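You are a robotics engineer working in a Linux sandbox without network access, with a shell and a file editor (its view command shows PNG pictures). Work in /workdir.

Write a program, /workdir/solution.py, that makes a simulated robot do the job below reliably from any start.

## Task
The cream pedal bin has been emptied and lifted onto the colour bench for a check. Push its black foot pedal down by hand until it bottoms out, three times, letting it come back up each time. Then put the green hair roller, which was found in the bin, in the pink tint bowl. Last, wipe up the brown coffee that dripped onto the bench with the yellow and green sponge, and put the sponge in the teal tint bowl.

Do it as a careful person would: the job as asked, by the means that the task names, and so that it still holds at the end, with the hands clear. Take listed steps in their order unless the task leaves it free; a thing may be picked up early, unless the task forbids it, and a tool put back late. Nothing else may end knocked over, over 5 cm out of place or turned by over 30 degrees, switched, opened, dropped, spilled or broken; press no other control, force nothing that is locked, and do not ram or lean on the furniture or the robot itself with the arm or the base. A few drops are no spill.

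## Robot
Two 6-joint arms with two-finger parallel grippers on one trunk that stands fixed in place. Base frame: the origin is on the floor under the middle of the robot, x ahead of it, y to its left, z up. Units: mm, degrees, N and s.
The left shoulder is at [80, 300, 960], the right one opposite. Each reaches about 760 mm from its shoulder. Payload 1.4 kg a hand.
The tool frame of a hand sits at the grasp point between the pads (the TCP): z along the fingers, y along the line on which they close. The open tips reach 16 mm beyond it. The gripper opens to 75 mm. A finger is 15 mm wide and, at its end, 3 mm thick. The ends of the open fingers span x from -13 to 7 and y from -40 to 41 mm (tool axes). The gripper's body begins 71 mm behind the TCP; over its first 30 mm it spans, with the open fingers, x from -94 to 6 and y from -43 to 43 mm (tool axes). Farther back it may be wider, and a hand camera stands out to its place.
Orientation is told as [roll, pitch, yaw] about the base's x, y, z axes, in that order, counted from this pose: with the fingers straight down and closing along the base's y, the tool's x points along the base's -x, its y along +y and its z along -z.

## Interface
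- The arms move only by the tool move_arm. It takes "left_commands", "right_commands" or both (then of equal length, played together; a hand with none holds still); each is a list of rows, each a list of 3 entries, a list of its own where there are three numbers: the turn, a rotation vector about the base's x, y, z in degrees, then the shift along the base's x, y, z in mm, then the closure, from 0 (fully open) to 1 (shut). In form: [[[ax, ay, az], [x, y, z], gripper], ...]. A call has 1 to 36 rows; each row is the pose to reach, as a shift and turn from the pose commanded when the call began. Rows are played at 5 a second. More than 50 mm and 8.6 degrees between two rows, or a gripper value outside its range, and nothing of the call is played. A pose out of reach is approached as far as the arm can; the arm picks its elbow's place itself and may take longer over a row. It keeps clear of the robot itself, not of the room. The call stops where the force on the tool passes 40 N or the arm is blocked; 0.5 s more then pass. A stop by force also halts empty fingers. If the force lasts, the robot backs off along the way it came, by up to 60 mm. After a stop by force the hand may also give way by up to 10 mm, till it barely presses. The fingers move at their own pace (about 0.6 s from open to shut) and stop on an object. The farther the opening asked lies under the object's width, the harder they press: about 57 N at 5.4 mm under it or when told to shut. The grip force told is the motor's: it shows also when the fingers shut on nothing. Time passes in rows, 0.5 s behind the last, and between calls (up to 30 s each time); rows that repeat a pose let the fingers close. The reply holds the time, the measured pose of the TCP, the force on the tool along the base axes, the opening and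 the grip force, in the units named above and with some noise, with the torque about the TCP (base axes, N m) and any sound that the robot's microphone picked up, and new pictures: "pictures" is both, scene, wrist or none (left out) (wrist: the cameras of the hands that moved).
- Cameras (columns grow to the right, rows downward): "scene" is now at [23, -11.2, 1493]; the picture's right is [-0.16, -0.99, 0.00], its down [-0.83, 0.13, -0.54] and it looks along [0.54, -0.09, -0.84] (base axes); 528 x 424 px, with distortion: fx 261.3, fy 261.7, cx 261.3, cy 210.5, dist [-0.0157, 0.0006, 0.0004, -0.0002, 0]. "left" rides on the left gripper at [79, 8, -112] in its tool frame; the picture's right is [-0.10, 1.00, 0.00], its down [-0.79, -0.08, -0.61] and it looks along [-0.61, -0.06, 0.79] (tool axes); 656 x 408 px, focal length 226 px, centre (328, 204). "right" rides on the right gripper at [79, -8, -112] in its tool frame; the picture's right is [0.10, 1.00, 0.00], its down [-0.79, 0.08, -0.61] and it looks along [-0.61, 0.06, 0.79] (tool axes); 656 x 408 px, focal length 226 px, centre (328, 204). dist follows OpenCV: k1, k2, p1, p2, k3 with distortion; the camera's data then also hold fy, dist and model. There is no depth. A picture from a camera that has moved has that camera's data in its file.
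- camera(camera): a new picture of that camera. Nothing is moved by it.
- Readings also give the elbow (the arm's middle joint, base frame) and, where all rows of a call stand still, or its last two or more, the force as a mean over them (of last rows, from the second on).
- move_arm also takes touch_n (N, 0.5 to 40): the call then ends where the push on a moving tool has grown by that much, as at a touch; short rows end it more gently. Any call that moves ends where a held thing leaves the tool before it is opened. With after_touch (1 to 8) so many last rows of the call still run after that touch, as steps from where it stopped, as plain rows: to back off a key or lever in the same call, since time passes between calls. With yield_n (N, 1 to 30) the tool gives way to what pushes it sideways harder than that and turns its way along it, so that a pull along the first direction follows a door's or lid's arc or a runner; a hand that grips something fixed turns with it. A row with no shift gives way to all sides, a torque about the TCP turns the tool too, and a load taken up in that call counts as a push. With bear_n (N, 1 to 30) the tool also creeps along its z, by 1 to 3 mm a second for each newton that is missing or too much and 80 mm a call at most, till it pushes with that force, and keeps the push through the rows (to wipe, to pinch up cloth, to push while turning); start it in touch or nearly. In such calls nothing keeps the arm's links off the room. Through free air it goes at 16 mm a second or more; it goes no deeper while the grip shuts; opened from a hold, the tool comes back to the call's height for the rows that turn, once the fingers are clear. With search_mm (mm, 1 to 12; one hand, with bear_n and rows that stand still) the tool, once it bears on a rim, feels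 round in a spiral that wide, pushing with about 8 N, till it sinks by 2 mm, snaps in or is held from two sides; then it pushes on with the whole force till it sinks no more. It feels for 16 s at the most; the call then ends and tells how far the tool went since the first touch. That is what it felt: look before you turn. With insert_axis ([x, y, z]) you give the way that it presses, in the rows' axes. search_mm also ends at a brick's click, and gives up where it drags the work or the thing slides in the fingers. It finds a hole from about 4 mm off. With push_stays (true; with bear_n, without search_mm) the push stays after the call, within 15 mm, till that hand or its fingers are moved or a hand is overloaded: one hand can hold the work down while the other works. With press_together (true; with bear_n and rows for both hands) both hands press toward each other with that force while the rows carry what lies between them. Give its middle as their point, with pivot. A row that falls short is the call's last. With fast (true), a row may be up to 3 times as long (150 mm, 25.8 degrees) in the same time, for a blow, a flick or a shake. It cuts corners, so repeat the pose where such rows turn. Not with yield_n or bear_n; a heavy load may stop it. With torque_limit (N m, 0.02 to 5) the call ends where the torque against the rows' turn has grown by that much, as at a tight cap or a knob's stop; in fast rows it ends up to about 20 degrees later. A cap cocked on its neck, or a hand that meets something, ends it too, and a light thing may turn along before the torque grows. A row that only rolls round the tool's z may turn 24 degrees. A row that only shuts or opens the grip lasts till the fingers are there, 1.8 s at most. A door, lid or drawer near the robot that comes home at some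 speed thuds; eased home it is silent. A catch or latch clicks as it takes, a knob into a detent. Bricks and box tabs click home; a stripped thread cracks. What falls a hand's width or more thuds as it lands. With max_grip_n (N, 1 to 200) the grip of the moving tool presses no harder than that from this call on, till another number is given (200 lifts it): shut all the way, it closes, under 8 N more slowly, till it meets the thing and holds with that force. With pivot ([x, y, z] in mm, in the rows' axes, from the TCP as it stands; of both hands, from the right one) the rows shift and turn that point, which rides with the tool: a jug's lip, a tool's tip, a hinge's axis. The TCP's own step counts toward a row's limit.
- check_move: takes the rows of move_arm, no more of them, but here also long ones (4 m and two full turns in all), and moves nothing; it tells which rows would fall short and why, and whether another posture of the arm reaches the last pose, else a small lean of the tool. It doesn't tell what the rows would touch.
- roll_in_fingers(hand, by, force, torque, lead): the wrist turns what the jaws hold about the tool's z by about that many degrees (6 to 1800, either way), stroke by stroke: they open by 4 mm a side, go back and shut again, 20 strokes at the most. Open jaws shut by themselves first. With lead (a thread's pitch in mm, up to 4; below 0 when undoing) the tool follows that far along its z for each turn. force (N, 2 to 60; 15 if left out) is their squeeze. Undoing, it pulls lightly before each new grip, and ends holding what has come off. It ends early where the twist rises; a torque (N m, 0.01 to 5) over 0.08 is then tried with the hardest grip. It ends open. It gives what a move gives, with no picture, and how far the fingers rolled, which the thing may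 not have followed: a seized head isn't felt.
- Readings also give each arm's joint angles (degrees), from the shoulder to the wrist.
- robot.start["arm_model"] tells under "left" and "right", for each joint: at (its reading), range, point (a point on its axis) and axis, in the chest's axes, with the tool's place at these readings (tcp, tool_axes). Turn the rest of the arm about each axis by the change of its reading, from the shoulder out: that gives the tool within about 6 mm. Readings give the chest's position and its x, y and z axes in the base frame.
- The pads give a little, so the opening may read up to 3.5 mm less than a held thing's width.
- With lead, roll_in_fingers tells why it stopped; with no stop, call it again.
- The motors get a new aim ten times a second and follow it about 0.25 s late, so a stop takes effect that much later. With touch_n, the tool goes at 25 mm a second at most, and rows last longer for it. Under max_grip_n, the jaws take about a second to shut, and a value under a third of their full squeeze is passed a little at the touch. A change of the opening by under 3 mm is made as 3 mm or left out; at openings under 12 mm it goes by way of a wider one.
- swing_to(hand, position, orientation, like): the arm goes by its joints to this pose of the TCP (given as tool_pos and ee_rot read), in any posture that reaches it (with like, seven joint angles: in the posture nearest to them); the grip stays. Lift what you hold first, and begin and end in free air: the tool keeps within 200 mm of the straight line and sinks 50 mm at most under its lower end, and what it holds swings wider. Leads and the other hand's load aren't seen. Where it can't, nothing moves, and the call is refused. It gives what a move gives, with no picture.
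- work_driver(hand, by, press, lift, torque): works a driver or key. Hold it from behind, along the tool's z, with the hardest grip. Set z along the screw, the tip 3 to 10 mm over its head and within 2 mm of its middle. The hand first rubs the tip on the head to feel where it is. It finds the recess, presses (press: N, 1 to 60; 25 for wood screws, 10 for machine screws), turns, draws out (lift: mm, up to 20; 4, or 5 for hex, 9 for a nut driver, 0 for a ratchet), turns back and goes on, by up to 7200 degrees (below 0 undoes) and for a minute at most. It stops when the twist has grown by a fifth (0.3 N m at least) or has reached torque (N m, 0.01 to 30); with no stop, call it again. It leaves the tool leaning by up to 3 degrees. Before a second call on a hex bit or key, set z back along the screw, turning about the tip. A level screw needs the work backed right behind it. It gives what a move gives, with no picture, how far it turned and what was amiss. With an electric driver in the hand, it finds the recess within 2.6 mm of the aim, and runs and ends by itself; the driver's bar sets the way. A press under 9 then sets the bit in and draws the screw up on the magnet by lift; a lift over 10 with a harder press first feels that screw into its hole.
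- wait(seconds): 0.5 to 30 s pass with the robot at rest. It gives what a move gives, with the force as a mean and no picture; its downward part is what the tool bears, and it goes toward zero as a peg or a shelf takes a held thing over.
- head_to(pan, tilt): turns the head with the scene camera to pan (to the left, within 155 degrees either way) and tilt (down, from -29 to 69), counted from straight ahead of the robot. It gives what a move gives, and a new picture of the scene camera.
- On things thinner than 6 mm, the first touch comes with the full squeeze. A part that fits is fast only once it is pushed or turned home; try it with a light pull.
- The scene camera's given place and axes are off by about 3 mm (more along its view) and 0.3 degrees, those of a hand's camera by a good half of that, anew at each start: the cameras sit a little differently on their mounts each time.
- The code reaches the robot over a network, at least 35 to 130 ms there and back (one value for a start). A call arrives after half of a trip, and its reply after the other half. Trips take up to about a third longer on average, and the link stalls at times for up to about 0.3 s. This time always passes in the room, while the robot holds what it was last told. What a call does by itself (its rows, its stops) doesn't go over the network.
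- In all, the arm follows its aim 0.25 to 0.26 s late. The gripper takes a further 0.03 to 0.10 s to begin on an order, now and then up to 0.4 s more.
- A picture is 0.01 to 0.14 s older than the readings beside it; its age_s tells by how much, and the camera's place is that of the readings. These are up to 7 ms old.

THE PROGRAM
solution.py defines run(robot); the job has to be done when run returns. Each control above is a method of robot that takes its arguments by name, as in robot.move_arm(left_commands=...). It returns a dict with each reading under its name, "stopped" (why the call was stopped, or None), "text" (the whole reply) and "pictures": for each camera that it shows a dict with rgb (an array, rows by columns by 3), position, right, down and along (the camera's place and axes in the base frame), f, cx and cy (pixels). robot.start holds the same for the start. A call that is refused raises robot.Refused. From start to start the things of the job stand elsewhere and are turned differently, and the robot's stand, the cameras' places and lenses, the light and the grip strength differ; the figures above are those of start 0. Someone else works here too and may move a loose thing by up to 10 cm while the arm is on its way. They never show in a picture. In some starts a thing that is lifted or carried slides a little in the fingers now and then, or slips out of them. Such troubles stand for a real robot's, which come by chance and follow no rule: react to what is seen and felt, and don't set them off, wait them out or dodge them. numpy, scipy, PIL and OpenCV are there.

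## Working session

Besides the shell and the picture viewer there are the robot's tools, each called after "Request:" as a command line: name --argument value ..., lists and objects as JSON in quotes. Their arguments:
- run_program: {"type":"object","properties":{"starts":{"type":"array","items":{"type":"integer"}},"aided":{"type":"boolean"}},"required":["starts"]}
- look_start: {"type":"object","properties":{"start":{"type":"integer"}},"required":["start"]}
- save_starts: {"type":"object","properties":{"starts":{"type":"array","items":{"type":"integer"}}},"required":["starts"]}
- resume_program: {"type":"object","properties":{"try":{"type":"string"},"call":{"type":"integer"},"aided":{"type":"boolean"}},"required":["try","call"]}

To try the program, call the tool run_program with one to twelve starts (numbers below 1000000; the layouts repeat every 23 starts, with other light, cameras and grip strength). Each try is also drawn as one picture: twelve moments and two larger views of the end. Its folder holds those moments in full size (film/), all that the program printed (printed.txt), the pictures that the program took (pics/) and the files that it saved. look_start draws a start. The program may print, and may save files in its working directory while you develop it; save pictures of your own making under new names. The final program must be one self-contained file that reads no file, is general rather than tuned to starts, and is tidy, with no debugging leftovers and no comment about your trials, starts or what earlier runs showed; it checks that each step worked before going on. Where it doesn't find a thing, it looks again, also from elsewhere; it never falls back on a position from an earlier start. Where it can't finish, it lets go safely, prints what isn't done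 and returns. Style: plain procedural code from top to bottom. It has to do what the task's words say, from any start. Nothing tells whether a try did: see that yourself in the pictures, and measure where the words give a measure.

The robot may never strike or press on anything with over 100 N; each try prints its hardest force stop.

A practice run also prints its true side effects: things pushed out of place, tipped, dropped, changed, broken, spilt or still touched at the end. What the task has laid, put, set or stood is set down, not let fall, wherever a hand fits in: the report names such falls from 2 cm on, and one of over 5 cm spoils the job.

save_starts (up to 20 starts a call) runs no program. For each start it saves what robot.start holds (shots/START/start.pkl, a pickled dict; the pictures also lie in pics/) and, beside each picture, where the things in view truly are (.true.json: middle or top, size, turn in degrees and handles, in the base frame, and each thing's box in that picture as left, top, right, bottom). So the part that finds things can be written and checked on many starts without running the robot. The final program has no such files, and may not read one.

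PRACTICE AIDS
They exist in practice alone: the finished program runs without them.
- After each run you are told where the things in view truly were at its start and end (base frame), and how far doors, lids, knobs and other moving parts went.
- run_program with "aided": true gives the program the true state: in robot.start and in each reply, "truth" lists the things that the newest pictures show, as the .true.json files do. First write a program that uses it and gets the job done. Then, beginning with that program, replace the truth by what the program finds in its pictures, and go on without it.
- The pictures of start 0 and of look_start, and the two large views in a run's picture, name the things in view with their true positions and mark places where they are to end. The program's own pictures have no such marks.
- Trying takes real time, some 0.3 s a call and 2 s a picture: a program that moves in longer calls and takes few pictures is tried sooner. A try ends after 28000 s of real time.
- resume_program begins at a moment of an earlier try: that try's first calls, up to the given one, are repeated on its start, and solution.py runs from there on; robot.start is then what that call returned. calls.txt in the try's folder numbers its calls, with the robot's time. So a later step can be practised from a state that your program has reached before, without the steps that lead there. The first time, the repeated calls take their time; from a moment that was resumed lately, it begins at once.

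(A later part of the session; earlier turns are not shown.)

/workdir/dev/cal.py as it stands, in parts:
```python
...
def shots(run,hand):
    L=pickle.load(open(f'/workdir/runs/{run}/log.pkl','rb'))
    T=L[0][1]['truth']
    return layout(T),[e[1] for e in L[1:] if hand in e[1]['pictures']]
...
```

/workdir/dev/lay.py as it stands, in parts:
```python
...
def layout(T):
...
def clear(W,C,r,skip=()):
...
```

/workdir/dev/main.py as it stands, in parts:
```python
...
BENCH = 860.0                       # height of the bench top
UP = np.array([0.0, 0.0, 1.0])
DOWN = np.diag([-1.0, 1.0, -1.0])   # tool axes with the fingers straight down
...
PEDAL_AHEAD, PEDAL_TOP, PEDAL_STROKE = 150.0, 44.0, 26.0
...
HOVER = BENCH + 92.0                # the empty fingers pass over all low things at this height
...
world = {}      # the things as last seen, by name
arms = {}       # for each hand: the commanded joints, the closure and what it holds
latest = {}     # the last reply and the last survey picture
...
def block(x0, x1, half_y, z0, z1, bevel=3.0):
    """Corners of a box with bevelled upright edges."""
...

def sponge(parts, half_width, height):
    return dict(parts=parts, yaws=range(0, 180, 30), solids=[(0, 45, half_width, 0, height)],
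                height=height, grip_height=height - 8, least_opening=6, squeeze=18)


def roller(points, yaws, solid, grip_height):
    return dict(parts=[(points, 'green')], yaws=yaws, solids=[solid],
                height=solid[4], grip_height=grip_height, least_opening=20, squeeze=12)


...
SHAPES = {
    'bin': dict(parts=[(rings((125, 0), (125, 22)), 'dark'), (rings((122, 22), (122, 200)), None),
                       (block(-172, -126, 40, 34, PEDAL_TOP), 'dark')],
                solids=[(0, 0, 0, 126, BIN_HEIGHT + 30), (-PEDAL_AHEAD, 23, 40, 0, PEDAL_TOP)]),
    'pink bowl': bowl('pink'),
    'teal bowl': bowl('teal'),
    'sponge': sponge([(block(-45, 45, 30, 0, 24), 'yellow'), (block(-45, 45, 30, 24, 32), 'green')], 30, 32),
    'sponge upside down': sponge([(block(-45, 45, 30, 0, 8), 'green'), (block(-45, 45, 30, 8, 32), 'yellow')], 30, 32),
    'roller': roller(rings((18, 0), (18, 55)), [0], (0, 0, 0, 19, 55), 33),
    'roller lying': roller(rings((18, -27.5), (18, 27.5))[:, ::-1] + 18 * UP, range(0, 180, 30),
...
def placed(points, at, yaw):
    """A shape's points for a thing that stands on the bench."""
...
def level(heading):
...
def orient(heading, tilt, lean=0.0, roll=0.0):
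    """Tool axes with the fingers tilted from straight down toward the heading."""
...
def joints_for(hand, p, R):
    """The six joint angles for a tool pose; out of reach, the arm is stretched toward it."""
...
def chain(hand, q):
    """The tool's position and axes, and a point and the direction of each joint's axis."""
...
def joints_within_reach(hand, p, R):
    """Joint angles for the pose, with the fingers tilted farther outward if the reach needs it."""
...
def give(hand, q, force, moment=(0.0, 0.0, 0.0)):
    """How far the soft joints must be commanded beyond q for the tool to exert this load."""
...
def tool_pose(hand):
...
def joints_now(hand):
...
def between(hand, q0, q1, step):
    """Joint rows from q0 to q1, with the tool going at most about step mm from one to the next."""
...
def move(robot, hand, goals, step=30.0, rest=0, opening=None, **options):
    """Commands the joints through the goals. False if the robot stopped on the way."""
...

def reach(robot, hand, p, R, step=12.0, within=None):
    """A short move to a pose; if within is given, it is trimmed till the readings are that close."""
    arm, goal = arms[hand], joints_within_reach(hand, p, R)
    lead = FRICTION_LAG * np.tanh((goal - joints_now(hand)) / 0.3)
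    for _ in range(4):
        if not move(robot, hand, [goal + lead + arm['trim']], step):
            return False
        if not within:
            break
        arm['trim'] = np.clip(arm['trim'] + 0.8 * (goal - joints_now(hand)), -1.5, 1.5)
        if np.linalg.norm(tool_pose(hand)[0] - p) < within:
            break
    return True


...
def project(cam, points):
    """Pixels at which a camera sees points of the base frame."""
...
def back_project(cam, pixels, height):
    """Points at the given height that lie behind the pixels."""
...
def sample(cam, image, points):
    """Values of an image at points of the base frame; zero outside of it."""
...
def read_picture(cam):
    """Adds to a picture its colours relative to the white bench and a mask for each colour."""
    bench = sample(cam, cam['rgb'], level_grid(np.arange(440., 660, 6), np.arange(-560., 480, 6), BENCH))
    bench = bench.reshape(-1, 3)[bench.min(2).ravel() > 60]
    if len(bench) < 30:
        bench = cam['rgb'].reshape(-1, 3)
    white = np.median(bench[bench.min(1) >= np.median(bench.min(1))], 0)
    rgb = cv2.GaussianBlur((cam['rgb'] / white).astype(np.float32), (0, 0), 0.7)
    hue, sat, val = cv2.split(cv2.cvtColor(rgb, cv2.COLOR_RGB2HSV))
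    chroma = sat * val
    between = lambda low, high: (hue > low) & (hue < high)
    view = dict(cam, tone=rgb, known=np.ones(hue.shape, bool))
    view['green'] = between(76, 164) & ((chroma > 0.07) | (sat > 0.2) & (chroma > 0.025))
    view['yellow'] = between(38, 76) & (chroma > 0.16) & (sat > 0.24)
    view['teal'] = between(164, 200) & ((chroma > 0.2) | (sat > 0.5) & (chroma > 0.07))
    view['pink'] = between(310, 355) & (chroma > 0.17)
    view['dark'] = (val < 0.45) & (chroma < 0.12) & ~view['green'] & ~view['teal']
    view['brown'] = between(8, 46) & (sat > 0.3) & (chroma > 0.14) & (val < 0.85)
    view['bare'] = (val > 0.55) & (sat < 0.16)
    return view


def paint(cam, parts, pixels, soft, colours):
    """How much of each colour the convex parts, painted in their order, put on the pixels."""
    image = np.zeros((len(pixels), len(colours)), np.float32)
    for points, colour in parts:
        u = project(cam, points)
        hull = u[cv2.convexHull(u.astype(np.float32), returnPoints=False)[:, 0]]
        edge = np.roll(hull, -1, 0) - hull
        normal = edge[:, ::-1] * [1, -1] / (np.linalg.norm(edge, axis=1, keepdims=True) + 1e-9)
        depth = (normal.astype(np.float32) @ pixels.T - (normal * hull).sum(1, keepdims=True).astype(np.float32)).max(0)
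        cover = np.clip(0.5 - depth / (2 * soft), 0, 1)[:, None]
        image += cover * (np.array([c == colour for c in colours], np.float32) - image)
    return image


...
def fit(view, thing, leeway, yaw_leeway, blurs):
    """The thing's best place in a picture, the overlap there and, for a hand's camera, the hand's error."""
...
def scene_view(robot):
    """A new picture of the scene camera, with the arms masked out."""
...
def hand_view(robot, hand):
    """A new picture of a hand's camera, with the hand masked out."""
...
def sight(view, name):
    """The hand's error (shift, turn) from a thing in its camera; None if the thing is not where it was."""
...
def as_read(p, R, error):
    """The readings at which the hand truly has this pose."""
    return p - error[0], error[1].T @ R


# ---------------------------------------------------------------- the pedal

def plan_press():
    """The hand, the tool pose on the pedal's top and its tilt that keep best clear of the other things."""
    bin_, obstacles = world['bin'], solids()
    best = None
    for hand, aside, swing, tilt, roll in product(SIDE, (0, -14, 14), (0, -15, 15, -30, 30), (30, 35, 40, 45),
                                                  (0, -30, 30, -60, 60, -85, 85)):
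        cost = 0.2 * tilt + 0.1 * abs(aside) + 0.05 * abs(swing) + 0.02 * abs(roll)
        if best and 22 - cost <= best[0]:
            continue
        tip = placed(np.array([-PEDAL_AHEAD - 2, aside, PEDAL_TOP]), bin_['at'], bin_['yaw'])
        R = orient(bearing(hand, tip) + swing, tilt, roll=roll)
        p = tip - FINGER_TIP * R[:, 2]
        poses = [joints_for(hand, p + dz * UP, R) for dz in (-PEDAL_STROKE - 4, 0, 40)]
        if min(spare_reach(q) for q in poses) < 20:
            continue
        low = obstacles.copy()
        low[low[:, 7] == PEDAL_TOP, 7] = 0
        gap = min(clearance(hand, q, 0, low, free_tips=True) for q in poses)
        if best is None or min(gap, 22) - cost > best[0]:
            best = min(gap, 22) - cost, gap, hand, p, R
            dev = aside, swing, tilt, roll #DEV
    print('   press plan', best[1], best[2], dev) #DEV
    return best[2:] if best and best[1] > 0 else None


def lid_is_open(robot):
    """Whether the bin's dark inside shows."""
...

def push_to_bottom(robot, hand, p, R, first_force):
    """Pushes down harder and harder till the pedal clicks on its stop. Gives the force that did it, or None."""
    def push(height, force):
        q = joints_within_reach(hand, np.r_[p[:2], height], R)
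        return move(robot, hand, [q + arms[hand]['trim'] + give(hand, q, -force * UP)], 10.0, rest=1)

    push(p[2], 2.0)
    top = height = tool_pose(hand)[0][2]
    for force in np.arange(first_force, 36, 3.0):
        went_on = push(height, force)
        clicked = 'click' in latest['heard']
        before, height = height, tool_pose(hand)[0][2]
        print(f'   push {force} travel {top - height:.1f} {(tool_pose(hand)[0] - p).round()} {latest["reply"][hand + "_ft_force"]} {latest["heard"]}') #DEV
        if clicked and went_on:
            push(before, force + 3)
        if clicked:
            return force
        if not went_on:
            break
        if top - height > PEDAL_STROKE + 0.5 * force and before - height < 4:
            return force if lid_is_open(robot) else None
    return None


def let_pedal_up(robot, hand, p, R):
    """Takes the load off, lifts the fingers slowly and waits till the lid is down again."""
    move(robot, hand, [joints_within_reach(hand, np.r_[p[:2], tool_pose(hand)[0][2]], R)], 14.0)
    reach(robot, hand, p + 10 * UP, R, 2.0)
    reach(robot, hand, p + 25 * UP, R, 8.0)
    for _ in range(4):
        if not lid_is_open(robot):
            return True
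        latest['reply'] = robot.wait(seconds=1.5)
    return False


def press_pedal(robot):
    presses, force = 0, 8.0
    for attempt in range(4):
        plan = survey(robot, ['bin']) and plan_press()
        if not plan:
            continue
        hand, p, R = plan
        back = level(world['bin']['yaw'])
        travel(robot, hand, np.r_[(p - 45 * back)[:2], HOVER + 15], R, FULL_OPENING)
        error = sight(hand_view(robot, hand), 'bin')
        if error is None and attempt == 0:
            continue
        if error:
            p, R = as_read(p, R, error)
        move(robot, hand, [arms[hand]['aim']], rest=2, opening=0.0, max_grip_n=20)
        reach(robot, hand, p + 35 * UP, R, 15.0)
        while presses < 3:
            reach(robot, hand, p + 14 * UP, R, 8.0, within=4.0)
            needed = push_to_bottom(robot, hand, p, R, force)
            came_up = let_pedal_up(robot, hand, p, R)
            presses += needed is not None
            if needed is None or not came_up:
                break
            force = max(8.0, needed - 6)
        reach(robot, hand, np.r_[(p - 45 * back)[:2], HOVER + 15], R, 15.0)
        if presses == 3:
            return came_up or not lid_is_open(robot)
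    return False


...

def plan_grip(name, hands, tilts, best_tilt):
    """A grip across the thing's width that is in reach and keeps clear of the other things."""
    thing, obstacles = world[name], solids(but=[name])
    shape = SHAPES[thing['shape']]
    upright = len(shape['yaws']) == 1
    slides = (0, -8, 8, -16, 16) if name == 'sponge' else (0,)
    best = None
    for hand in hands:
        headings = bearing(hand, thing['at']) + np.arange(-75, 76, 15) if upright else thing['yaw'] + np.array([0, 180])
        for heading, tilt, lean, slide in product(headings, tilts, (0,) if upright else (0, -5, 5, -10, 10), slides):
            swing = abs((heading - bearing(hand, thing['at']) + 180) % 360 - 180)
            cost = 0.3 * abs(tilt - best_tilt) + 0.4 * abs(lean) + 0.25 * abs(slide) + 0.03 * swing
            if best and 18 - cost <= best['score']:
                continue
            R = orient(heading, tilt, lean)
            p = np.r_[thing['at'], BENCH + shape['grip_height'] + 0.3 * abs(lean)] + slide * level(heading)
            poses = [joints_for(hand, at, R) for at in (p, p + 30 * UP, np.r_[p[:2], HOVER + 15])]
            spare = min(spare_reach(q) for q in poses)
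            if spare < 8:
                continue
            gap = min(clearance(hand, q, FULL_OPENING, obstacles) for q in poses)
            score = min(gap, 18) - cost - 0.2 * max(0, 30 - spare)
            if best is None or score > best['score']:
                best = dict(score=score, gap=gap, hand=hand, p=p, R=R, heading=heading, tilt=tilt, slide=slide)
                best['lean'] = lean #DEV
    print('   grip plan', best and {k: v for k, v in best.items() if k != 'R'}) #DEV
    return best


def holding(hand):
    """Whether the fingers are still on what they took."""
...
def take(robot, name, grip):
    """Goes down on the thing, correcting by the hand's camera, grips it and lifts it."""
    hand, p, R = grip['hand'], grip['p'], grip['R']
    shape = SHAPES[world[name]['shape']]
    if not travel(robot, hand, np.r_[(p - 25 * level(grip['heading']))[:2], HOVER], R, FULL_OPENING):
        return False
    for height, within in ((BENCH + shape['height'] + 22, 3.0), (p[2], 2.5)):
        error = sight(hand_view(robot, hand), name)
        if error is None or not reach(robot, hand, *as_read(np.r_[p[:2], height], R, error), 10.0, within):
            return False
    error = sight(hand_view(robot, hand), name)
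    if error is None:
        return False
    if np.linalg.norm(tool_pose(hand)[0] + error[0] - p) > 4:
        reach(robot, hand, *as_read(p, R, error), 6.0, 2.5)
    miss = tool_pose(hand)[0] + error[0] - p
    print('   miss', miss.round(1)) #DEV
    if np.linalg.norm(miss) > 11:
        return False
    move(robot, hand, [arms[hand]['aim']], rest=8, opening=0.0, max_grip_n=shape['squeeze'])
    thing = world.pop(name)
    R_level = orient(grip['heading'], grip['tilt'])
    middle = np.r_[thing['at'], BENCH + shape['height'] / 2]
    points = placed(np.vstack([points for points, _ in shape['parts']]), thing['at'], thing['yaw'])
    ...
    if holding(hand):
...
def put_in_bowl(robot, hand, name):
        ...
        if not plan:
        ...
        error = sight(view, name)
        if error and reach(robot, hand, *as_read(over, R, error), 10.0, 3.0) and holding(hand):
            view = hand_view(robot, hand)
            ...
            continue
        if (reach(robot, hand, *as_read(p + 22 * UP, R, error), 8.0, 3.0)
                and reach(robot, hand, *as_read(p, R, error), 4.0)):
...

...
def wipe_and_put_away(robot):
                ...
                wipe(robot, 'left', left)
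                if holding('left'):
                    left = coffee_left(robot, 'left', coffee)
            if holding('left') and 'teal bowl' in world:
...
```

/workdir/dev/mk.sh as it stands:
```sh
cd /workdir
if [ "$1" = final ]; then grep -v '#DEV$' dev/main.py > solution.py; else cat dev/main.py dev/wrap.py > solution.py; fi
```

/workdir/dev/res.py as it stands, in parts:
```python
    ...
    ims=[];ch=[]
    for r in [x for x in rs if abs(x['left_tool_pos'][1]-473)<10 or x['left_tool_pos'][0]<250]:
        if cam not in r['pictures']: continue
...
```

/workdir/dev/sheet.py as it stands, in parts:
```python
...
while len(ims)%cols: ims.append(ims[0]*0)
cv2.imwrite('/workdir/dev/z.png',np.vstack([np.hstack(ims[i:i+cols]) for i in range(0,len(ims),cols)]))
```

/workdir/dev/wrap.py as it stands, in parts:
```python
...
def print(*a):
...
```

```bash
cd /workdir && export OMP_NUM_THREADS=1 && ls runs/008_start17/pics | grep -v json | tr '\n' ' '; grep "grip plan" runs/008_start17/dev.txt | tail -1; cat > dev/lg.py <<'E'
import pickle,sys,numpy as np,cv2
sys.path.insert(0,'/workdir/dev')
import main as M
from main import *
from lay import layout
np.set_printoptions(precision=1,suppress=True,linewidth=200)
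class Fake:
    def __init__(s,r): s.r=r
    def camera(s,camera): return s.r
def load(run): return pickle.load(open(f'/workdir/runs/{run}/log.pkl','rb'))
def state(L,i):
    j=max(k for k in range(i+1) if 'left_tool_pos' in L[k][2])
    M.latest['reply']=L[j][2]; M.world.clear(); M.world.update(L[i][3]); M.arms.clear(); M.arms.update(L[i][4])
def view_at(L,i):
    state(L,i); cam=L[i][1]['camera']
    return M.scene_view(Fake(L[i][2])) if cam=='scene' else M.hand_view(Fake(L[i][2]),cam)
def cams(L,which): return [i for i,e in enumerate(L) if e[0]=='camera' and e[1]['camera'] in which]
def parts_of(thing,view=None,x=None):
    d=[(placed(p,thing['at'],thing['yaw']),c) for p,c in M.SHAPES[thing['shape']]['parts']]
    if x is None or not len(x): return d
    t=view['tcp']; T=Rot.from_rotvec(x[3:6],degrees=True).as_matrix()
    return [(t+(p-t-x[:3])@T,c) for p,c in d]
def show(view,parts,K=1,label=None,tint=True):
    im=view['rgb'][:,:,::-1].copy()
    im[~view['known']]=(im[~view['known']]*.6+[60,0,0]).astype(np.uint8)
    for c,col in (('green',(0,255,0)),('yellow',(0,255,255)),('teal',(255,255,0)),('pink',(255,0,255)),('dark',(255,160,80)),('black',(255,160,80))):
        if tint and any(k==c for _,k in parts): m=view[c]&view['known']; im[m]=(im[m]*.65+np.array(col)*.35).astype(np.uint8)
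    im=cv2.resize(im,None,fx=K,fy=K,interpolation=cv2.INTER_CUBIC)
    for P,c in parts:
        h=cv2.convexHull((((project(view,P)+.5)*K-.5).clip(-5000,5000)*8).astype(np.int32))
        cv2.polylines(im,[h],True,(0,0,255),1,cv2.LINE_AA,3)
    if label: cv2.putText(im,str(label),(3,18),0,.6,(0,255,255),2)
    return im
def sheet(ims,cols,name='z'):
    ims=list(ims)
    while len(ims)%cols: ims.append(ims[0]*0)
    cv2.imwrite(f'/workdir/dev/{name}.png',np.vstack([np.hstack(ims[i:i+cols]) for i in range(0,len(ims),cols)]))
E
python3 - <<'E'
import sys; sys.path.insert(0,'dev')
from lg import *
L=load('008_start17'); print(cams(L,['left','right']))
ims=[]
for i,name in ((cams(L,['right'])[2],'roller'),(cams(L,['left'])[0],'sponge'),(cams(L,['left'])[1],'sponge'),(cams(L,['left'])[2],'sponge')):
    v=view_at(L,i); th,o,x=fit(v,world[name],1.5,2,[12,5,1.5]); ims.append(show(v,parts_of(th,v,x),label=i))
for run in('008_start17','008_start19'):
    L=load(run); i=cams(L,['left','right'])[0]; v=view_at(L,i); th,o,x=fit(v,world['bin'],1.5,2,[12,5,1.5]); ims.append(show(v,parts_of(th,v,x),label=i))
sheet(ims,2)
E
```

```text
000_left.png 000_right.png 000_scene.png 006_scene.png 007_scene.png 010_right.png 027_scene.png 041_scene.png 054_scene.png 059_scene.png 062_right.png 064_right.png 068_scene.png 070_right.png 073_right.png 076_scene.png 078_right.png 081_right.png 084_scene.png 086_right.png 088_right.png 092_scene.png 094_right.png 096_right.png 099_right.png 106_right.png 108_right.png 118_scene.png 119_scene.png 121_left.png 125_left.png 131_left.png 134_scene.png 135_scene.png 136_scene.png 137_scene.png 138_scene.png 139_scene.png 140_scene.png 141_scene.png 142_scene.png 143_scene.png 144_scene.png 145_scene.png 146_scene.png 147_scene.png 148_scene.png 149_scene.png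 150_scene.png 151_scene.png 152_scene.png 153_scene.png 154_scene.png 155_scene.png 156_scene.png 157_scene.png 158_scene.png 159_scene.png 160_scene.png 161_scene.png 162_scene.png 163_scene.png 164_scene.png 165_scene.png 166_scene.png 167_scene.png 168_scene.png 169_scene.png 170_scene.png 171_scene.png 172_scene.png 173_scene.png 174_scene.png 175_scene.png 176_scene.png 177_scene.png 178_scene.png 179_scene.png 180_scene.png 181_scene.png 182_scene.png 183_scene.png 184_scene.png 185_scene.png 186_scene.png 187_scene.png 188_scene.png 189_scene.png 190_scene.png 191_scene.png 192_scene.png 193_scene.png 194_scene.png 195_scene.png    grip plan {'score': (9.669785491364141), 'gap': (29.813581168655123), 'hand': 'left', 'p': array([530.02915596,  77.29378375, 887.        ]), 'heading': (49.79377595618703), 'tilt': 40, 'slide': 0, 'lean': -10}
[8, 48, 50, 55, 57, 62, 64, 69, 71, 76, 78, 80, 86, 88, 99, 103, 108]
```

View /workdir/dev/z.png

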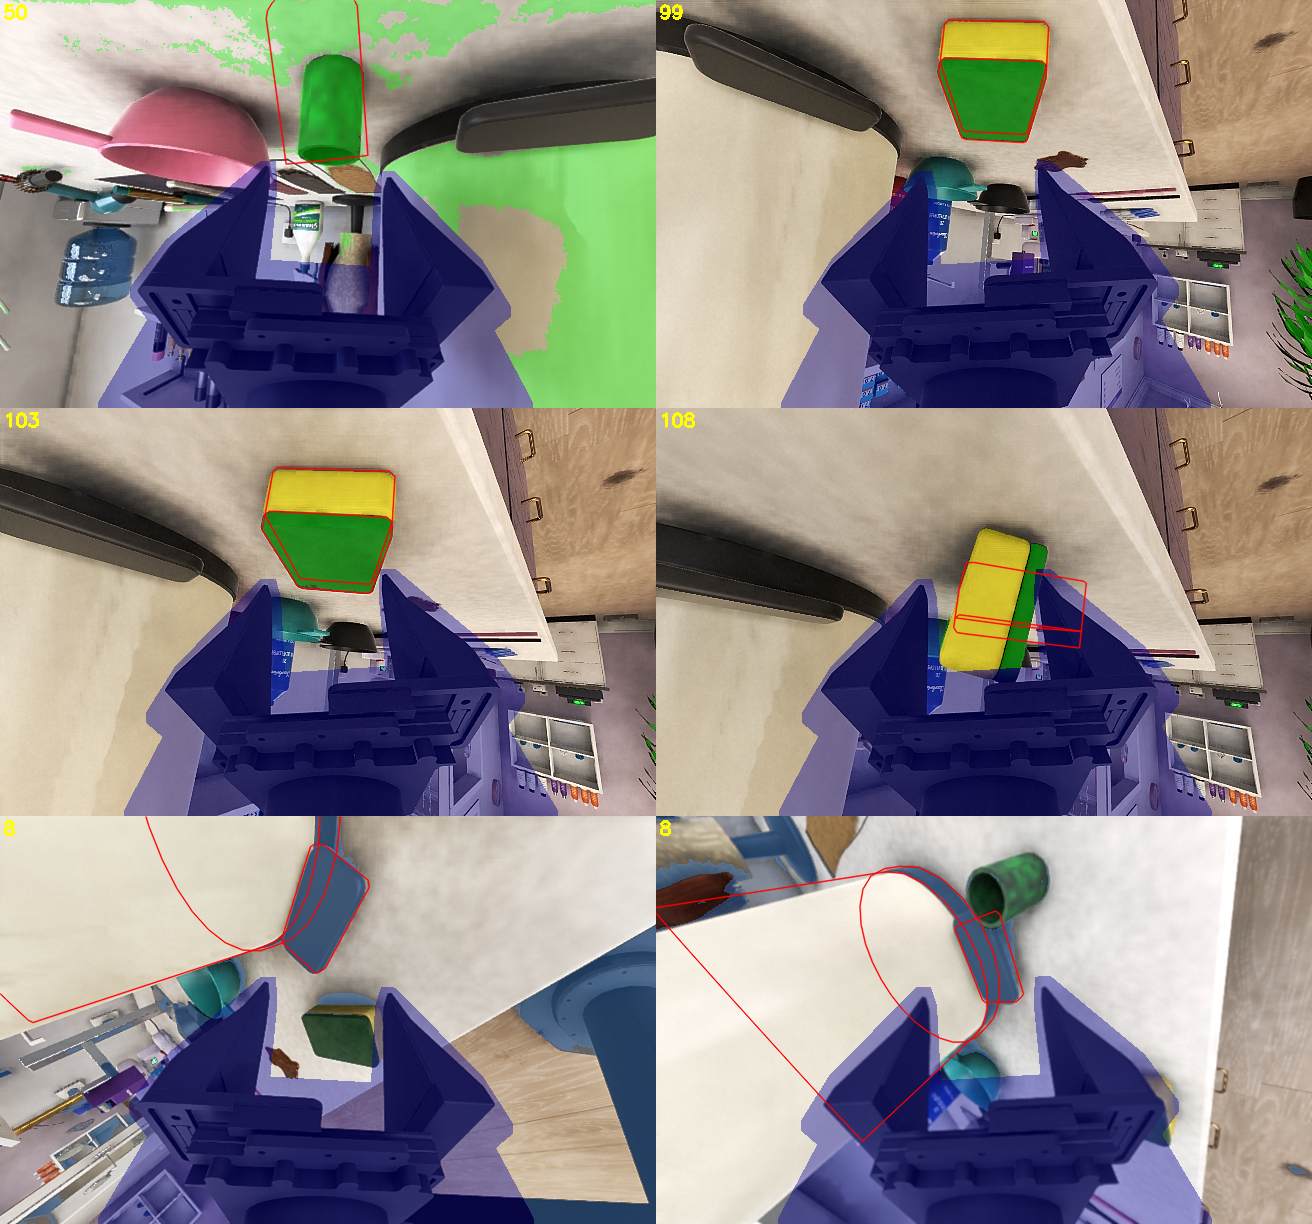

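```bash
cd /workdir && export OMP_NUM_THREADS=1 && python3 - <<'E'
import sys; sys.path.insert(0,'dev')
from lg import *
L=load('008_start17'); W=layout(L[0][2]['truth']); print(W['sponge'],W['syaw'],L[99][3]['sponge'])
h=49.79
B=np.array([level(h),level(h+90),UP])
for i in range(98,108):
    n,k,r,_,A=L[i]
    if n=='camera':
        v=view_at(L,i); e=sight(v,'sponge'); print(i,'err',B@e[0]); continue
    state(L,i); p,R=tool_pose('left'); a=chain('left',A['left']['aim'])
    c=np.r_[world['sponge']['at'],860]
    print(i,'tcp',B@(p-c),'rot',Rot.from_matrix(B@R@DOWN).as_euler('ZXY',degrees=True),'q',joints_now('left'),'trim',A['left']['trim'],'F',r['left_ft_force'])
E
```

```text
[532.  77. 876.] -131.36704926051178 {'shape': 'sponge', 'at': array([530. ,  77.3]), 'yaw': np.float64(49.79377595618703)}
98 tcp [-24.9  -1.5  95.7] rot [  0.  -10.6 -39.6] q [-35.8  45.8  49.6  70.5  38.7  84.5] trim [0. 0. 0. 0. 0. 0.] F [5.9, -5.3, 2.1]
   sight sponge overlap 0.95 error [ 1.1  4.2 -0.1  4.8 -1.5  1.1] dyaw -0.4
99 err [ 3.8  1.9 -0.1]
100 tcp [-3.  -1.9 49.6] rot [ -0.6 -11.9 -35.6] q [-31.8  43.4  63.6  55.1  33.3  79.5] trim [0. 0. 0. 0. 0. 0.] F [7.0, -6.1, 1.6]
101 tcp [-3.7 -0.4 49.2] rot [ -0.8 -11.4 -35.2] q [-31.7  43.4  63.7  55.4  32.9  79.1] trim [ 0.  -0.2 -0.6  0.7 -0.3 -0.1] F [-5.5, 2.0, -3.4]
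102 tcp [-4.6 -1.6 54.7] rot [ -0.9 -11.8 -35.3] q [-31.8  43.1  62.9  56.   32.9  79.1] trim [-0.  -0.3 -1.1  1.  -0.3  0.2] F [2.0, -1.4, -2.3]
   sight sponge overlap 0.95 error [-0.8  3.7  0.1  4.9 -1.5  1.4] dyaw -0.5
103 err [2.  2.9 0.1]
104 tcp [-1.8 -0.5 34.6] rot [ -0.9 -11.7 -35.3] q [-31.5  43.4  67.   51.5  32.9  78.8] trim [ 0.1 -0.2 -1.1  0.9 -0.2  0.4] F [-3.0, 1.6, 1.4]
105 tcp [-1.9 -1.  34. ] rot [ -1.  -11.8 -35.5] q [-31.6  43.5  67.1  51.3  33.   78.7] trim [ 0.1  0.2 -0.4 -0.4 -0.4  0.3] F [-4.4, 2.3, 3.4]
106 tcp [-1.5 -1.1 29.6] rot [ -1.1 -11.7 -35.4] q [-31.5  43.7  67.8  50.4  32.9  78.5] trim [ 0.1  0.6  0.2 -1.5 -0.7  0.3] F [-1.8, 0.5, 4.6]
107 tcp [-2.1 -0.7 21.1] rot [ -0.8 -11.4 -34.9] q [-31.4  44.4  68.3  49.8  32.5  78.8] trim [ 0.1  0.8  0.2 -1.5 -0.9  0.4] F [-5.0, 3.2, 3.6]
```

```bash
cd /workdir && for s in 0 2; do echo == $s; cut -c1-150 runs/008_start$s/dev.txt | grep -v "grip plan"; done
```

```text
== 0
      T 1 1.6 hair roller [545, -81, 887] 0
      T 1 1.6 pink [487, -342, 888] 0
      T 1 1.6 sponge [514, 82, 876] None
      T 1 1.6 teal [722, 216, 888] 0
   press plan 26.477677003148386 right (0, 0, 35, 60)
   sight bin overlap 0.86 error [  8.9   1.3 -15.7  -1.5   3.1  -3.2] dyaw 1.8
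   push 8.0 travel 2.7 [-7. -2. -8.] [1.5, 1.7, 11.0] 
   push 11.0 travel 4.3 [ -8.  -2. -10.] [-0.6, 0.9, 13.9] 
   push 14.0 travel 9.3 [ -9.  -3. -15.] [0.0, 0.4, 13.9] 
   push 17.0 travel 23.3 [-10.  -3. -29.] [1.1, -0.5, 14.2] 
      call 17 33.7 ['heard: click']
   push 20.0 travel 37.9 [-10.  -2. -43.] [-0.8, -0.2, 17.1] heard: click
      call 20 45.3 ['heard: thud']
   push 14.0 travel 7.7 [ -8.  -1. -13.] [1.0, 1.0, 13.7] 
   push 17.0 travel 20.0 [ -9.  -1. -25.] [-0.4, -0.2, 14.0] 
      call 27 54.5 ['heard: click']
   push 20.0 travel 39.1 [-10.  -1. -44.] [2.4, 2.5, 16.0] heard: click
      call 30 66.0 ['heard: thud']
   push 14.0 travel 7.7 [ -9.  -2. -11.] [0.8, 1.9, 14.2] 
   push 17.0 travel 20.4 [-11.  -1. -24.] [0.6, 0.1, 14.3] 
      call 37 75.4 ['heard: click']
   push 20.0 travel 40.0 [-11.  -1. -43.] [0.9, 2.3, 15.9] heard: click
      call 40 86.8 ['heard: thud']
   sight roller overlap 0.90 error [ 2.6  2.1 -8.7 -0.2  1.7 -1. ] dyaw 0.6
   sight roller overlap 0.90 error [ 3.4  0.2 -8.8  0.1  2.3 -2.7] dyaw 1.1
   sight roller overlap 0.91 error [ 2.   1.1 -6.6  2.9 -0.4  2.5] dyaw -1.2
   miss [-0.4  0.3  3.8]
      T 53 108.8 hair roller [545, -81, 888] 0
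      T 54 110.8 hair roller [545, -82, 952] 1
   bowl plan (0, 0, 0, 53, 144)
      T 55 114.5 hair roller [430, -324, 973] 4
   sight pink bowl overlap 0.97 error [ 0.3  2.8 -3.9  0.9 -0.2 -0.1] dyaw 0.0
      T 57 116.2 hair roller [471, -332, 968] 2
   sight pink bowl overlap 0.99 error [ 0.5  5.3 -2.4  0.9  1.7 -2.6] dyaw 1.3
      T 59 118.5 hair roller [474, -336, 915] 1
      T 60 120.2 hair roller [475, -336, 892] 1
      T 61 122.2 hair roller [476, -336, 891] 0
   lies_in roller 1.0 1565.1579532674477
   sight sponge overlap 0.95 error [-0.5 -3.1 -3.3  3.1 -2.5  1.6] dyaw -0.6
   sight sponge overlap 0.95 error [-1.3 -2.9 -1.5  2.8 -2.   1.9] dyaw -0.7
   sight sponge overlap 0.86 error [-1.5 -0.3  2.1  3.4 -4.2  1.7] dyaw -0.4
   miss [ 0.8 -0.1  0.6]
      T 79 149.6 sponge [518, 78, 878] None
      T 80 151.6 sponge [517, 79, 941] None
   wipe plan (0, 37, (75.0), (99.0))
      T 81 155.4 sponge [527, 322, 920] None
      T 82 156.9 sponge [529, 322, 883] None
      T 83 158.7 sponge [528, 322, 879] None
   wipe height 1.8833393662251865
      T 84 166.5 sponge [513, 239, 878] None
      T 85 174.0 sponge [540, 313, 878] None
      T 86 176.0 sponge [540, 326, 916] None
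      T 87 177.9 sponge [506, 404, 913] None
   brownness 0.047 1.0
   wipe plan (0, 37, (75.0), (99.0))
      T 89 179.8 sponge [529, 329, 920] None
      T 90 181.3 sponge [530, 329, 881] None
      T 91 183.1 sponge [529, 329, 879] None
   wipe height 1.7833393662251638
      T 92 190.9 sponge [514, 244, 878] None
      T 93 198.4 sponge [541, 320, 878] None
      T 94 200.4 sponge [544, 328, 914] None
      T 95 202.3 sponge [508, 403, 912] None
   brownness 0.03 1.0
   bowl plan (0, 24, 0, 29, 24)
      T 97 206.2 sponge [691, 221, 961] None
   sight teal bowl overlap 0.95 error [-4.3  0.6 -3.3  0.8 -1.2  1.3] dyaw -0.5
      T 99 208.2 sponge [739, 211, 950] None
   sight teal bowl overlap 0.97 error [-2.4 -2.2 -2.6  1.   0.9  0.5] dyaw -0.5
      T 101 209.6 sponge [739, 213, 907] None
      T 102 210.4 sponge [740, 213, 912] None
      T 103 211.2 sponge [740, 216, 913] None
      T 104 211.9 sponge [740, 216, 916] None
      T 105 214.3 sponge [740, 216, 908] None
      T 106 216.2 sponge [744, 216, 898] None
   lies_in sponge 1.0 6256.251357121968
done: press the pedal three times
done: put the roller in the pink bowl
done: wipe up the coffee
done: put the sponge in the teal bowl
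 cpu 7
== 2
      T 1 1.6 hair roller [524, -250, 887] 0
      T 1 1.6 pink [489, -427, 888] 0
      T 1 1.6 sponge [500, 162, 876] None
      T 1 1.6 teal [689, 206, 888] 0
   press plan 24.871840280667797 left (0, 0, 30, -85)
   sight bin overlap 0.87 error [ -9.6  -6.9 -12.5  -1.3  -4.    2.8] dyaw -3.4
   push 8.0 travel 11.0 [ -9.   3. -15.] [-3.2, 1.7, 6.0] 
   push 11.0 travel 12.4 [-10.   3. -17.] [-0.4, -0.6, 13.4] 
   push 14.0 travel 15.6 [-11.   4. -20.] [-1.7, 0.0, 14.5] 
      call 16 32.4 ['heard: click']
   push 17.0 travel 31.7 [-12.   4. -36.] [-0.7, 0.9, 14.4] heard: click
      call 19 43.0 ['heard: thud']
   push 11.0 travel 7.5 [ -9.   5. -16.] [1.5, -2.0, 11.4] 
   push 14.0 travel 12.3 [-10.   5. -21.] [-1.8, -0.3, 14.5] 
      call 26 51.8 ['heard: click']
   push 17.0 travel 26.5 [-11.   6. -35.] [0.7, -0.1, 14.1] heard: click
      call 29 62.8 ['heard: thud']
   push 11.0 travel 8.0 [-10.   5. -16.] [2.2, -2.3, 13.4] 
   push 14.0 travel 14.2 [-11.   6. -22.] [-1.4, -0.6, 14.5] 
      call 36 71.8 ['heard: click']
   push 17.0 travel 34.7 [-12.   6. -43.] [0.2, -0.2, 12.7] heard: click
      call 39 82.4 ['heard: thud']
   sight roller overlap 0.94 error [ 2.3  2.2 -1.1 -0.9  2.4 -0.2] dyaw 0.0
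   sight roller overlap 0.95 error [ 3.   1.6 -1.8 -1.   3.7 -0.4] dyaw 0.2
   sight roller overlap 0.94 error [-1.2  0.2 -0.7  0.6 -2.4 -0.7] dyaw 0.2
   miss [ 0.1  0.6 -0.6]
      T 53 106.9 hair roller [524, -249, 888] 0
      T 54 108.9 hair roller [526, -249, 957] 1
   bowl plan (0, 0, 0, 51, 90)
      T 55 112.0 hair roller [460, -400, 969] 1
   sight pink bowl overlap 0.92 error [-3.5  5.6  3.3 -0.3 -0.1 -0.1] dyaw 0.1
      T 57 114.0 hair roller [505, -417, 963] 2
   sight pink bowl overlap 0.96 error [-0.3  5.6  3.  -0.4  3.8  1. ] dyaw -0.4
      T 59 116.2 hair roller [503, -419, 905] 6
      T 60 117.0 hair roller [503, -418, 908] 6
      T 61 119.2 hair roller [505, -420, 894] 7
      T 62 121.1 hair roller [510, -420, 891] 0
   lies_in roller 1.0 1571.3603150781453
   sight sponge overlap 0.96 error [-7.2  0.2  4.2 -3.9 -1.5  2.2] dyaw -1.3
   sight sponge overlap 0.96 error [-7.7  0.2  5.2 -3.2 -1.2  3.1] dyaw -1.2
   sight sponge overlap 0.92 error [-8.  -0.7  7.3 -4.2 -2.   3.1] dyaw -0.9
   miss [-0.8 -1.6  2.8]
      T 75 145.3 sponge [501, 161, 878] None
      T 76 147.3 sponge [502, 161, 936] None
   wipe plan (-15, 31, (75.0), (102.0))
      T 77 150.2 sponge [541, 324, 932] None
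      T 78 151.8 sponge [540, 326, 890] None
      T 79 153.6 sponge [536, 327, 879] None
   wipe height -2.9624216408660686
      T 80 161.4 sponge [502, 243, 878] None
      T 81 169.2 sponge [546, 301, 878] None
      T 82 170.1 sponge [550, 315, 878] None
      T 83 172.1 sponge [551, 326, 918] None
      T 84 174.2 sponge [506, 415, 921] None
   brownness 0.031 1.0
   bowl plan (0, 15, 0, 19, 21)
      T 86 178.2 sponge [656, 220, 975] None
   sight teal bowl overlap 0.94 error [-9.1  6.  11.2 -5.4 -4.   3.9] dyaw -1.5
      T 88 180.4 sponge [718, 198, 941] None
      T 89 None sponge [719, 198, 942] None
   sight teal bowl overlap 0.98 error [ 1.1 -4.3  3.9 -4.9 -0.9  2.2] dyaw -1.2
      T 90 182.0 sponge [703, 213, 919] None
      T 91 182.9 sponge [703, 215, 920] None
      T 92 184.9 sponge [702, 215, 906] None
      T 92 184.9 teal [687, 208, 888] 0
      T 93 186.8 sponge [705, 213, 900] None
      T 93 186.8 teal [686, 209, 888] 0
   lies_in sponge 1.0 5669.3256934601795
done: press the pedal three times
done: put the roller in the pink bowl
done: wipe up the coffee
done: put the sponge in the teal bowl
 cpu 7
```

```bash
cd /workdir && export OMP_NUM_THREADS=1 && python3 - <<'E'
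import sys; sys.path.insert(0,'dev')
from lg import *
L=load('008_start19'); W=layout(L[0][2]['truth']); print(W['pedal'],L[8][3]['bin'])
for i in list(range(10,19))+list(range(24,29))+list(range(35,39)):
    n,k,r,_,A=L[i]
    if n=='camera': continue
    state(L,i); p,R=tool_pose('left'); a=chain('left',A['left']['aim'])
    print(i,'tip',p+16*R[:,2],'q',joints_now('left'),'F',r['left_ft_force'],len(k['left_commands']),[(t['now']) for t in r['truth'] if 'pedal'==t['name']],r['left_opening'])
E
ls runs/008_start19/film
```

```text
[511.  54. 904.] {'shape': 'bin', 'at': array([658.2,  58.4]), 'yaw': np.float64(-1.005800531517938)}
10 tip [492.9  59.2 933.8] q [-29.5  13.5 111.7  12.7  14.5  96.2] F [-4.0, 1.1, 0.5] 3 [-0.0] 0.0
11 tip [493.4  58.7 914. ] q [-29.5  15.2 114.9   7.2  14.6  95.9] F [-0.3, 0.1, 1.6] 4 [-0.0] 0.0
12 tip [491.7  61.  901.6] q [-29.3  16.4 115.5   6.6  14.5  95.4] F [-3.1, 1.7, 6.8] 4 [0.0] 0.0
13 tip [490.5  61.3 899.8] q [-29.4  16.4 115.5   6.9  14.6  95.2] F [-4.2, 3.0, 9.8] 7 [0.0] 0.0
14 tip [489.6  62.1 898.1] q [-29.4  16.4 115.9   6.6  14.5  95.2] F [-3.0, 1.1, 13.9] 4 [0.1] 0.0
15 tip [487.8  62.3 890.3] q [-29.5  17.3 116.1   6.5  14.7  95.3] F [-1.5, 0.9, 13.3] 4 [1.5] 0.0
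16 tip [479.5  66.8 862.7] q [-29.5  19.6 118.2   4.8  14.6  95.4] F [1.2, -0.7, -0.2] 5 [-0.0] 0.0
17 tip [461.2  76.3 907.8] q [-29.5  12.  114.5  18.9  14.4  95.2] F [-1.0, 0.6, -3.0] 10 [-0.0] 0.0
18 tip [496.9  58.8 916.3] q [-29.4  15.4 114.3   7.   14.9  95.4] F [-2.7, 0.2, 1.1] 3 [-0.0] 0.0
24 tip [490.7  62.7 899. ] q [-29.4  16.5 115.6   7.   14.9  95.3] F [-1.4, 0.2, 12.8] 9 [0.0] 0.0
25 tip [489.3  62.9 893.1] q [-29.5  17.  116.1   6.4  15.   95.4] F [-1.0, 1.1, 14.6] 4 [1.1] 0.0
26 tip [486.   63.7 874.8] q [-29.6  18.9 117.2   4.7  15.   95.5] F [1.7, -0.5, 14.2] 4 [4.7] 0.0
27 tip [477.1  68.2 861.6] q [-29.6  19.5 118.    6.   14.9  95.7] F [-0.3, 0.2, 0.1] 4 [-0.0] 0.0
28 tip [460.6  78.1 906.9] q [-29.6  12.1 114.3  19.6  14.9  95.4] F [0.4, 0.1, -2.0] 10 [-0.0] 0.0
35 tip [488.3  62.4 898.2] q [-29.6  16.3 115.8   7.2  14.9  95.2] F [-2.0, 1.1, 12.1] 9 [0.0] 0.0
36 tip [487.3  63.8 891.4] q [-29.4  17.  116.1   6.9  14.8  95. ] F [-2.3, -0.4, 14.6] 4 [1.2] 0.0
37 tip [469.3  73.4 855.2] q [-29.5  19.3 118.4   7.7  14.8  94.5] F [-2.9, 1.1, 14.4] 4 [-0.0] 0.0
38 tip [468.1  73.7 854.9] q [-29.6  19.3 118.    8.7  14.9  94.7] F [-0.5, 0.2, 15.5] 4 [-0.0] 0.0
00_0s.png
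01_10s.png
02_28s.png
03_45s.png
04_60s.png
05_73s.png
06_86s.png
07_107s.png
08_117s.png
09_147s.png
10_168s.png
11_179s.png
```

```bash
cd /workdir && export OMP_NUM_THREADS=1 && python3 - <<'E'
s=open('dev/main.py').read()
def rep(a,b,n=1):
    global s
    assert s.count(a)==n,(s.count(a),a)
    s=s.replace(a,b)
def cut(a,b,new):
    global s
    i=s.index(a); j=s.index(b,i); s=s[:i]+new+s[j:]
# white
cut("    bench = sample(cam, cam['rgb'], level_grid","    rgb = cv2.GaussianBlur",'''    pixels = np.mgrid[0:cam['rgb'].shape[1]:5, 0:cam['rgb'].shape[0]:5].reshape(2, -1).T
    spots, colours = back_project(cam, pixels, BENCH), cam['rgb'][pixels[:, 1], pixels[:, 0]].astype(float)
    pale = (colours.min(1) > 60) & (colours.min(1) > 0.7 * colours.max(1))
    on_top = pale & (np.abs(spots[:, 0] - 530) < 130) & (np.abs(spots[:, 1]) < 560)
    bench = colours[on_top if on_top.sum() > 30 else colours.min(1) >= np.median(colours.min(1))]
    white = np.maximum(np.median(bench[bench.min(1) >= np.median(bench.min(1))], 0), 1)
''')
rep("view['green'] = between(76, 164) & ((chroma > 0.07)","view['green'] = between(76, 164) & (val < 0.8) & ((chroma > 0.07)")
rep("painted in their order, put","the farthest first, put")
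rep("    for points, colour in parts:\n        u = project(cam, points)","    for points, colour in sorted(parts, key=lambda part: -np.linalg.norm(part[0].mean(0) - cam['position'])):\n        u = project(cam, points)")
cut("def sponge(parts","def roller(",'''def sponge(parts, turn, half_width, height, grip_height):
    return dict(parts=parts, yaws=range(0, turn, 30), solids=[(0, 45, half_width, 0, height)],
                height=height, grip_height=grip_height, least_opening=5, squeeze=18)


''')
cut("    'sponge': sponge(","    'roller': roller",'''    'sponge': sponge([(block(-45, 45, 30, 0, 24), 'yellow'), (block(-45, 45, 30, 24, 32), 'green')], 180, 30, 32, 24),
    'sponge upside down': sponge([(block(-45, 45, 30, 0, 8), 'green'), (block(-45, 45, 30, 8, 32), 'yellow')],
                                 180, 30, 32, 24),
    'sponge on its side': sponge([(block(-45, 45, 12, 0, 60) - [0, 4, 0], 'yellow'),
                                  (block(-45, 45, 4, 0, 60, 1) + [0, 12, 0], 'green')], 360, 16, 60, 29),
''')
rep('''        if np.linalg.norm(tool_pose(hand)[0] - p) < within:
            break
    return True
''','''        if miss_size(tool_pose(hand)[0] - p, R) < within:
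            break
    return True
''')
rep('''def reach(robot''','''def miss_size(miss, R):
    """The length of a miss, in which the part across the fingers counts double."""
    return np.linalg.norm(miss @ R * [1, 2, 1])


def reach(robot''')
rep('''    return p - error[0], error[1].T @ R

''','''    return p - error[0], error[1].T @ R


def home_in(robot, hand, name, p, R, error, within):
    """Moves and looks in turn till the hand is truly at a pose near the thing. Gives its error, or None."""
    for _ in range(3):
        if error is None or not reach(robot, hand, *as_read(p, R, error), 10.0, within - 1):
            return None
        error = sight(hand_view(robot, hand), name)
        if error and miss_size(tool_pose(hand)[0] + error[0] - p, R) < within:
            break
    return error

''')
cut("def push_to_bottom","def let_pedal_up",'''def push_to_bottom(robot, hand, p, R, first_force):
    """Pushes down harder and harder till the pedal goes no farther. Gives the force that moved it, or None."""
    def push(height, force):
        q = joints_within_reach(hand, np.r_[p[:2], height], R)
        return move(robot, hand, [q + arms[hand]['trim'] + give(hand, q, -force * UP)], 10.0, rest=1)

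    if not push(p[2], 5.0):
        return None
    top = height = tool_pose(hand)[0][2]
    robot.camera(camera=hand) #DEV
    needed, clicked = None, False
    for force in np.arange(first_force, 37, 3.0):
        went_on = push(height, force)
        clicked = clicked or 'click' in latest['heard']
        before, height = height, tool_pose(hand)[0][2]
        print(f'   push {force} travel {top - height:.1f} {(tool_pose(hand)[0] - p).round()} {latest["reply"][hand + "_ft_force"]} {latest["heard"]}', [t['now'] for t in latest['reply'].get('truth') or [] if t['name'] == 'pedal']) #DEV
        if not went_on:
            return needed if needed and force > needed else None
        if needed is None and (clicked or top - height > PEDAL_STROKE):
            needed = force
        elif needed and before - height < 5:
            return needed if lid_is_open(robot) else None
    return None


''')
rep('''    reach(robot, hand, p + 10 * UP, R, 2.0)
''','''    reach(robot, hand, p - 16 * UP, R, 2.0)
    reach(robot, hand, p + 8 * UP, R, 0.8)
''')
cut("        error = sight(hand_view(robot, hand), 'bin')","            needed = push_to_bottom",'''        error = sight(hand_view(robot, hand), 'bin')
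        move(robot, hand, [arms[hand]['aim']], rest=3, opening=0.0, max_grip_n=20)
        error = home_in(robot, hand, 'bin', p + 25 * UP, R, error, 7.0)
        if error is None:
            continue
        p, R = as_read(p, R, error)
        while presses < 3:
            reach(robot, hand, p + 14 * UP, R, 8.0, within=5.0)
''')
rep("[-PEDAL_AHEAD - 2, aside","[-PEDAL_AHEAD + 3, aside")
rep('''            p = np.r_[thing['at'], BENCH + shape['grip_height'] + 0.3 * abs(lean)] + slide * level(heading)
            poses = [joints_for(hand, at, R) for at in (p, p + 30 * UP, np.r_[p[:2], HOVER + 15])]
''','''            p = (np.r_[thing['at'], BENCH + shape['grip_height'] - 4] + slide * level(heading)
                 + (4 + 0.3 * abs(lean)) * way_out(R))
            poses = [joints_for(hand, at, R) for at in (p, p + 30 * way_out(R), np.r_[p[:2], HOVER + 15])]
''')
rep('''def plan_grip(''','''def way_out(R):
    """The step along the pads' faces that raises the tool by 1 mm."""
    way = UP - R[2, 1] * R[:, 1]
    return way / way[2]


def plan_grip(''')
cut("    for height, within in ((BENCH + shape['height']","    move(robot, hand, [arms[hand]['aim']], rest=8",'''    above = p + (BENCH + shape['height'] + 24 - p[2]) * way_out(R)
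    error = home_in(robot, hand, name, above, R, sight(hand_view(robot, hand), name), 5.5)
    for within in (None, 4.0):
        if error is None or not reach(robot, hand, *as_read(p, R, error), 6.0, within):
            return False
        error = sight(hand_view(robot, hand), name)
        miss = tool_pose(hand)[0] + error[0] - p if error else None
        print('   miss', error and (miss @ orient(grip['heading'], 0) * [-1, 1, -1]).round(1)) #DEV
        if error is None or abs(miss @ R[:, 1]) > 6 + 0.5 * (30 - shape['solids'][0][2]):
            return False
        if np.linalg.norm(miss) < 4.5:
            break
    if np.linalg.norm(miss) > 11:
        return False
''')
rep("*as_read(over, R, error), 10.0, 3.0)","*as_read(over, R, error), 10.0, 6.0)")
rep("*as_read(p + 22 * UP, R, error), 8.0, 3.0)","*as_read(p + 22 * UP, R, error), 8.0, 6.0)")
rep('''                if holding('left'):
                    left = coffee_left''','''                if holding('left') and rounds > 1:
                    left = coffee_left''')
open('dev/main.py','w').write(s)
E
python3 - <<'E'
import sys; sys.path.insert(0,'dev')
from lg import *
for run in ('008_start0','008_start2','008_start17','008_start19'):
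    L=load(run); o=[]
    for i in cams(L,['left','right','scene'])[:28]:
        v=view_at(L,i); w=(v['rgb'].reshape(-1,3).mean(0)/v['tone'].reshape(-1,3).mean(0))
        o.append(f"{L[i][1]['camera'][0]}{i}:{w[1]:.0f},{w[0]/w[1]:.2f},{w[2]/w[1]:.2f}")
    print(run,' '.join(x for x in o if x[0]!='s'), [x for x in o if x[0]=='s'][:3])
E
sh dev/mk.sh
```

```text
008_start0 r8:190,1.08,0.94 r48:182,1.08,0.95 r50:216,1.08,0.95 r52:202,1.08,0.95 r56:200,1.08,0.95 r58:202,1.08,0.96 l69:200,1.03,0.96 l73:198,1.03,0.95 l76:202,1.03,0.96 l98:164,1.05,0.90 l100:143,1.06,0.92 ['s6:196,1.10,0.92', 's22:194,1.10,0.92', 's32:194,1.10,0.92']
008_start2 l8:203,0.99,0.99 r47:204,1.00,0.99 r49:223,0.99,0.99 r51:202,0.99,1.00 r56:203,1.00,1.00 r58:214,1.00,1.00 l70:202,1.00,0.98 l72:199,0.99,0.98 l74:203,1.00,0.99 l87:192,1.02,0.89 l89:156,1.02,0.87 ['s6:189,0.97,1.03', 's21:190,0.96,1.03', 's31:191,0.96,1.03']
008_start17 r8:213,1.03,0.96 r48:227,1.04,0.97 r50:222,1.05,0.97 r55:223,1.04,0.97 r57:224,1.04,0.97 r62:255,1.00,1.00 r64:225,1.04,0.97 r69:204,1.04,0.97 r71:224,1.05,0.97 r76:242,1.04,0.97 r78:190,1.04,0.97 r80:206,1.04,0.97 r86:221,1.03,0.97 r88:223,1.03,0.97 l99:198,1.07,0.91 l103:202,1.07,0.90 l108:184,1.08,0.90 ['s6:202,1.03,0.95', 's21:198,1.04,0.95', 's32:199,1.04,0.94']
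008_start19 l8:225,1.01,0.99 r48:179,0.98,1.00 r50:182,0.97,0.99 r53:182,0.97,1.00 r57:185,0.98,1.01 r59:196,0.98,1.00 l70:220,1.01,1.00 l72:203,1.01,1.00 l74:220,1.01,1.00 l86:189,1.02,0.94 l88:165,0.98,0.98 ['s6:211,0.97,1.01', 's21:213,0.97,1.02', 's32:213,0.97,1.02']
```

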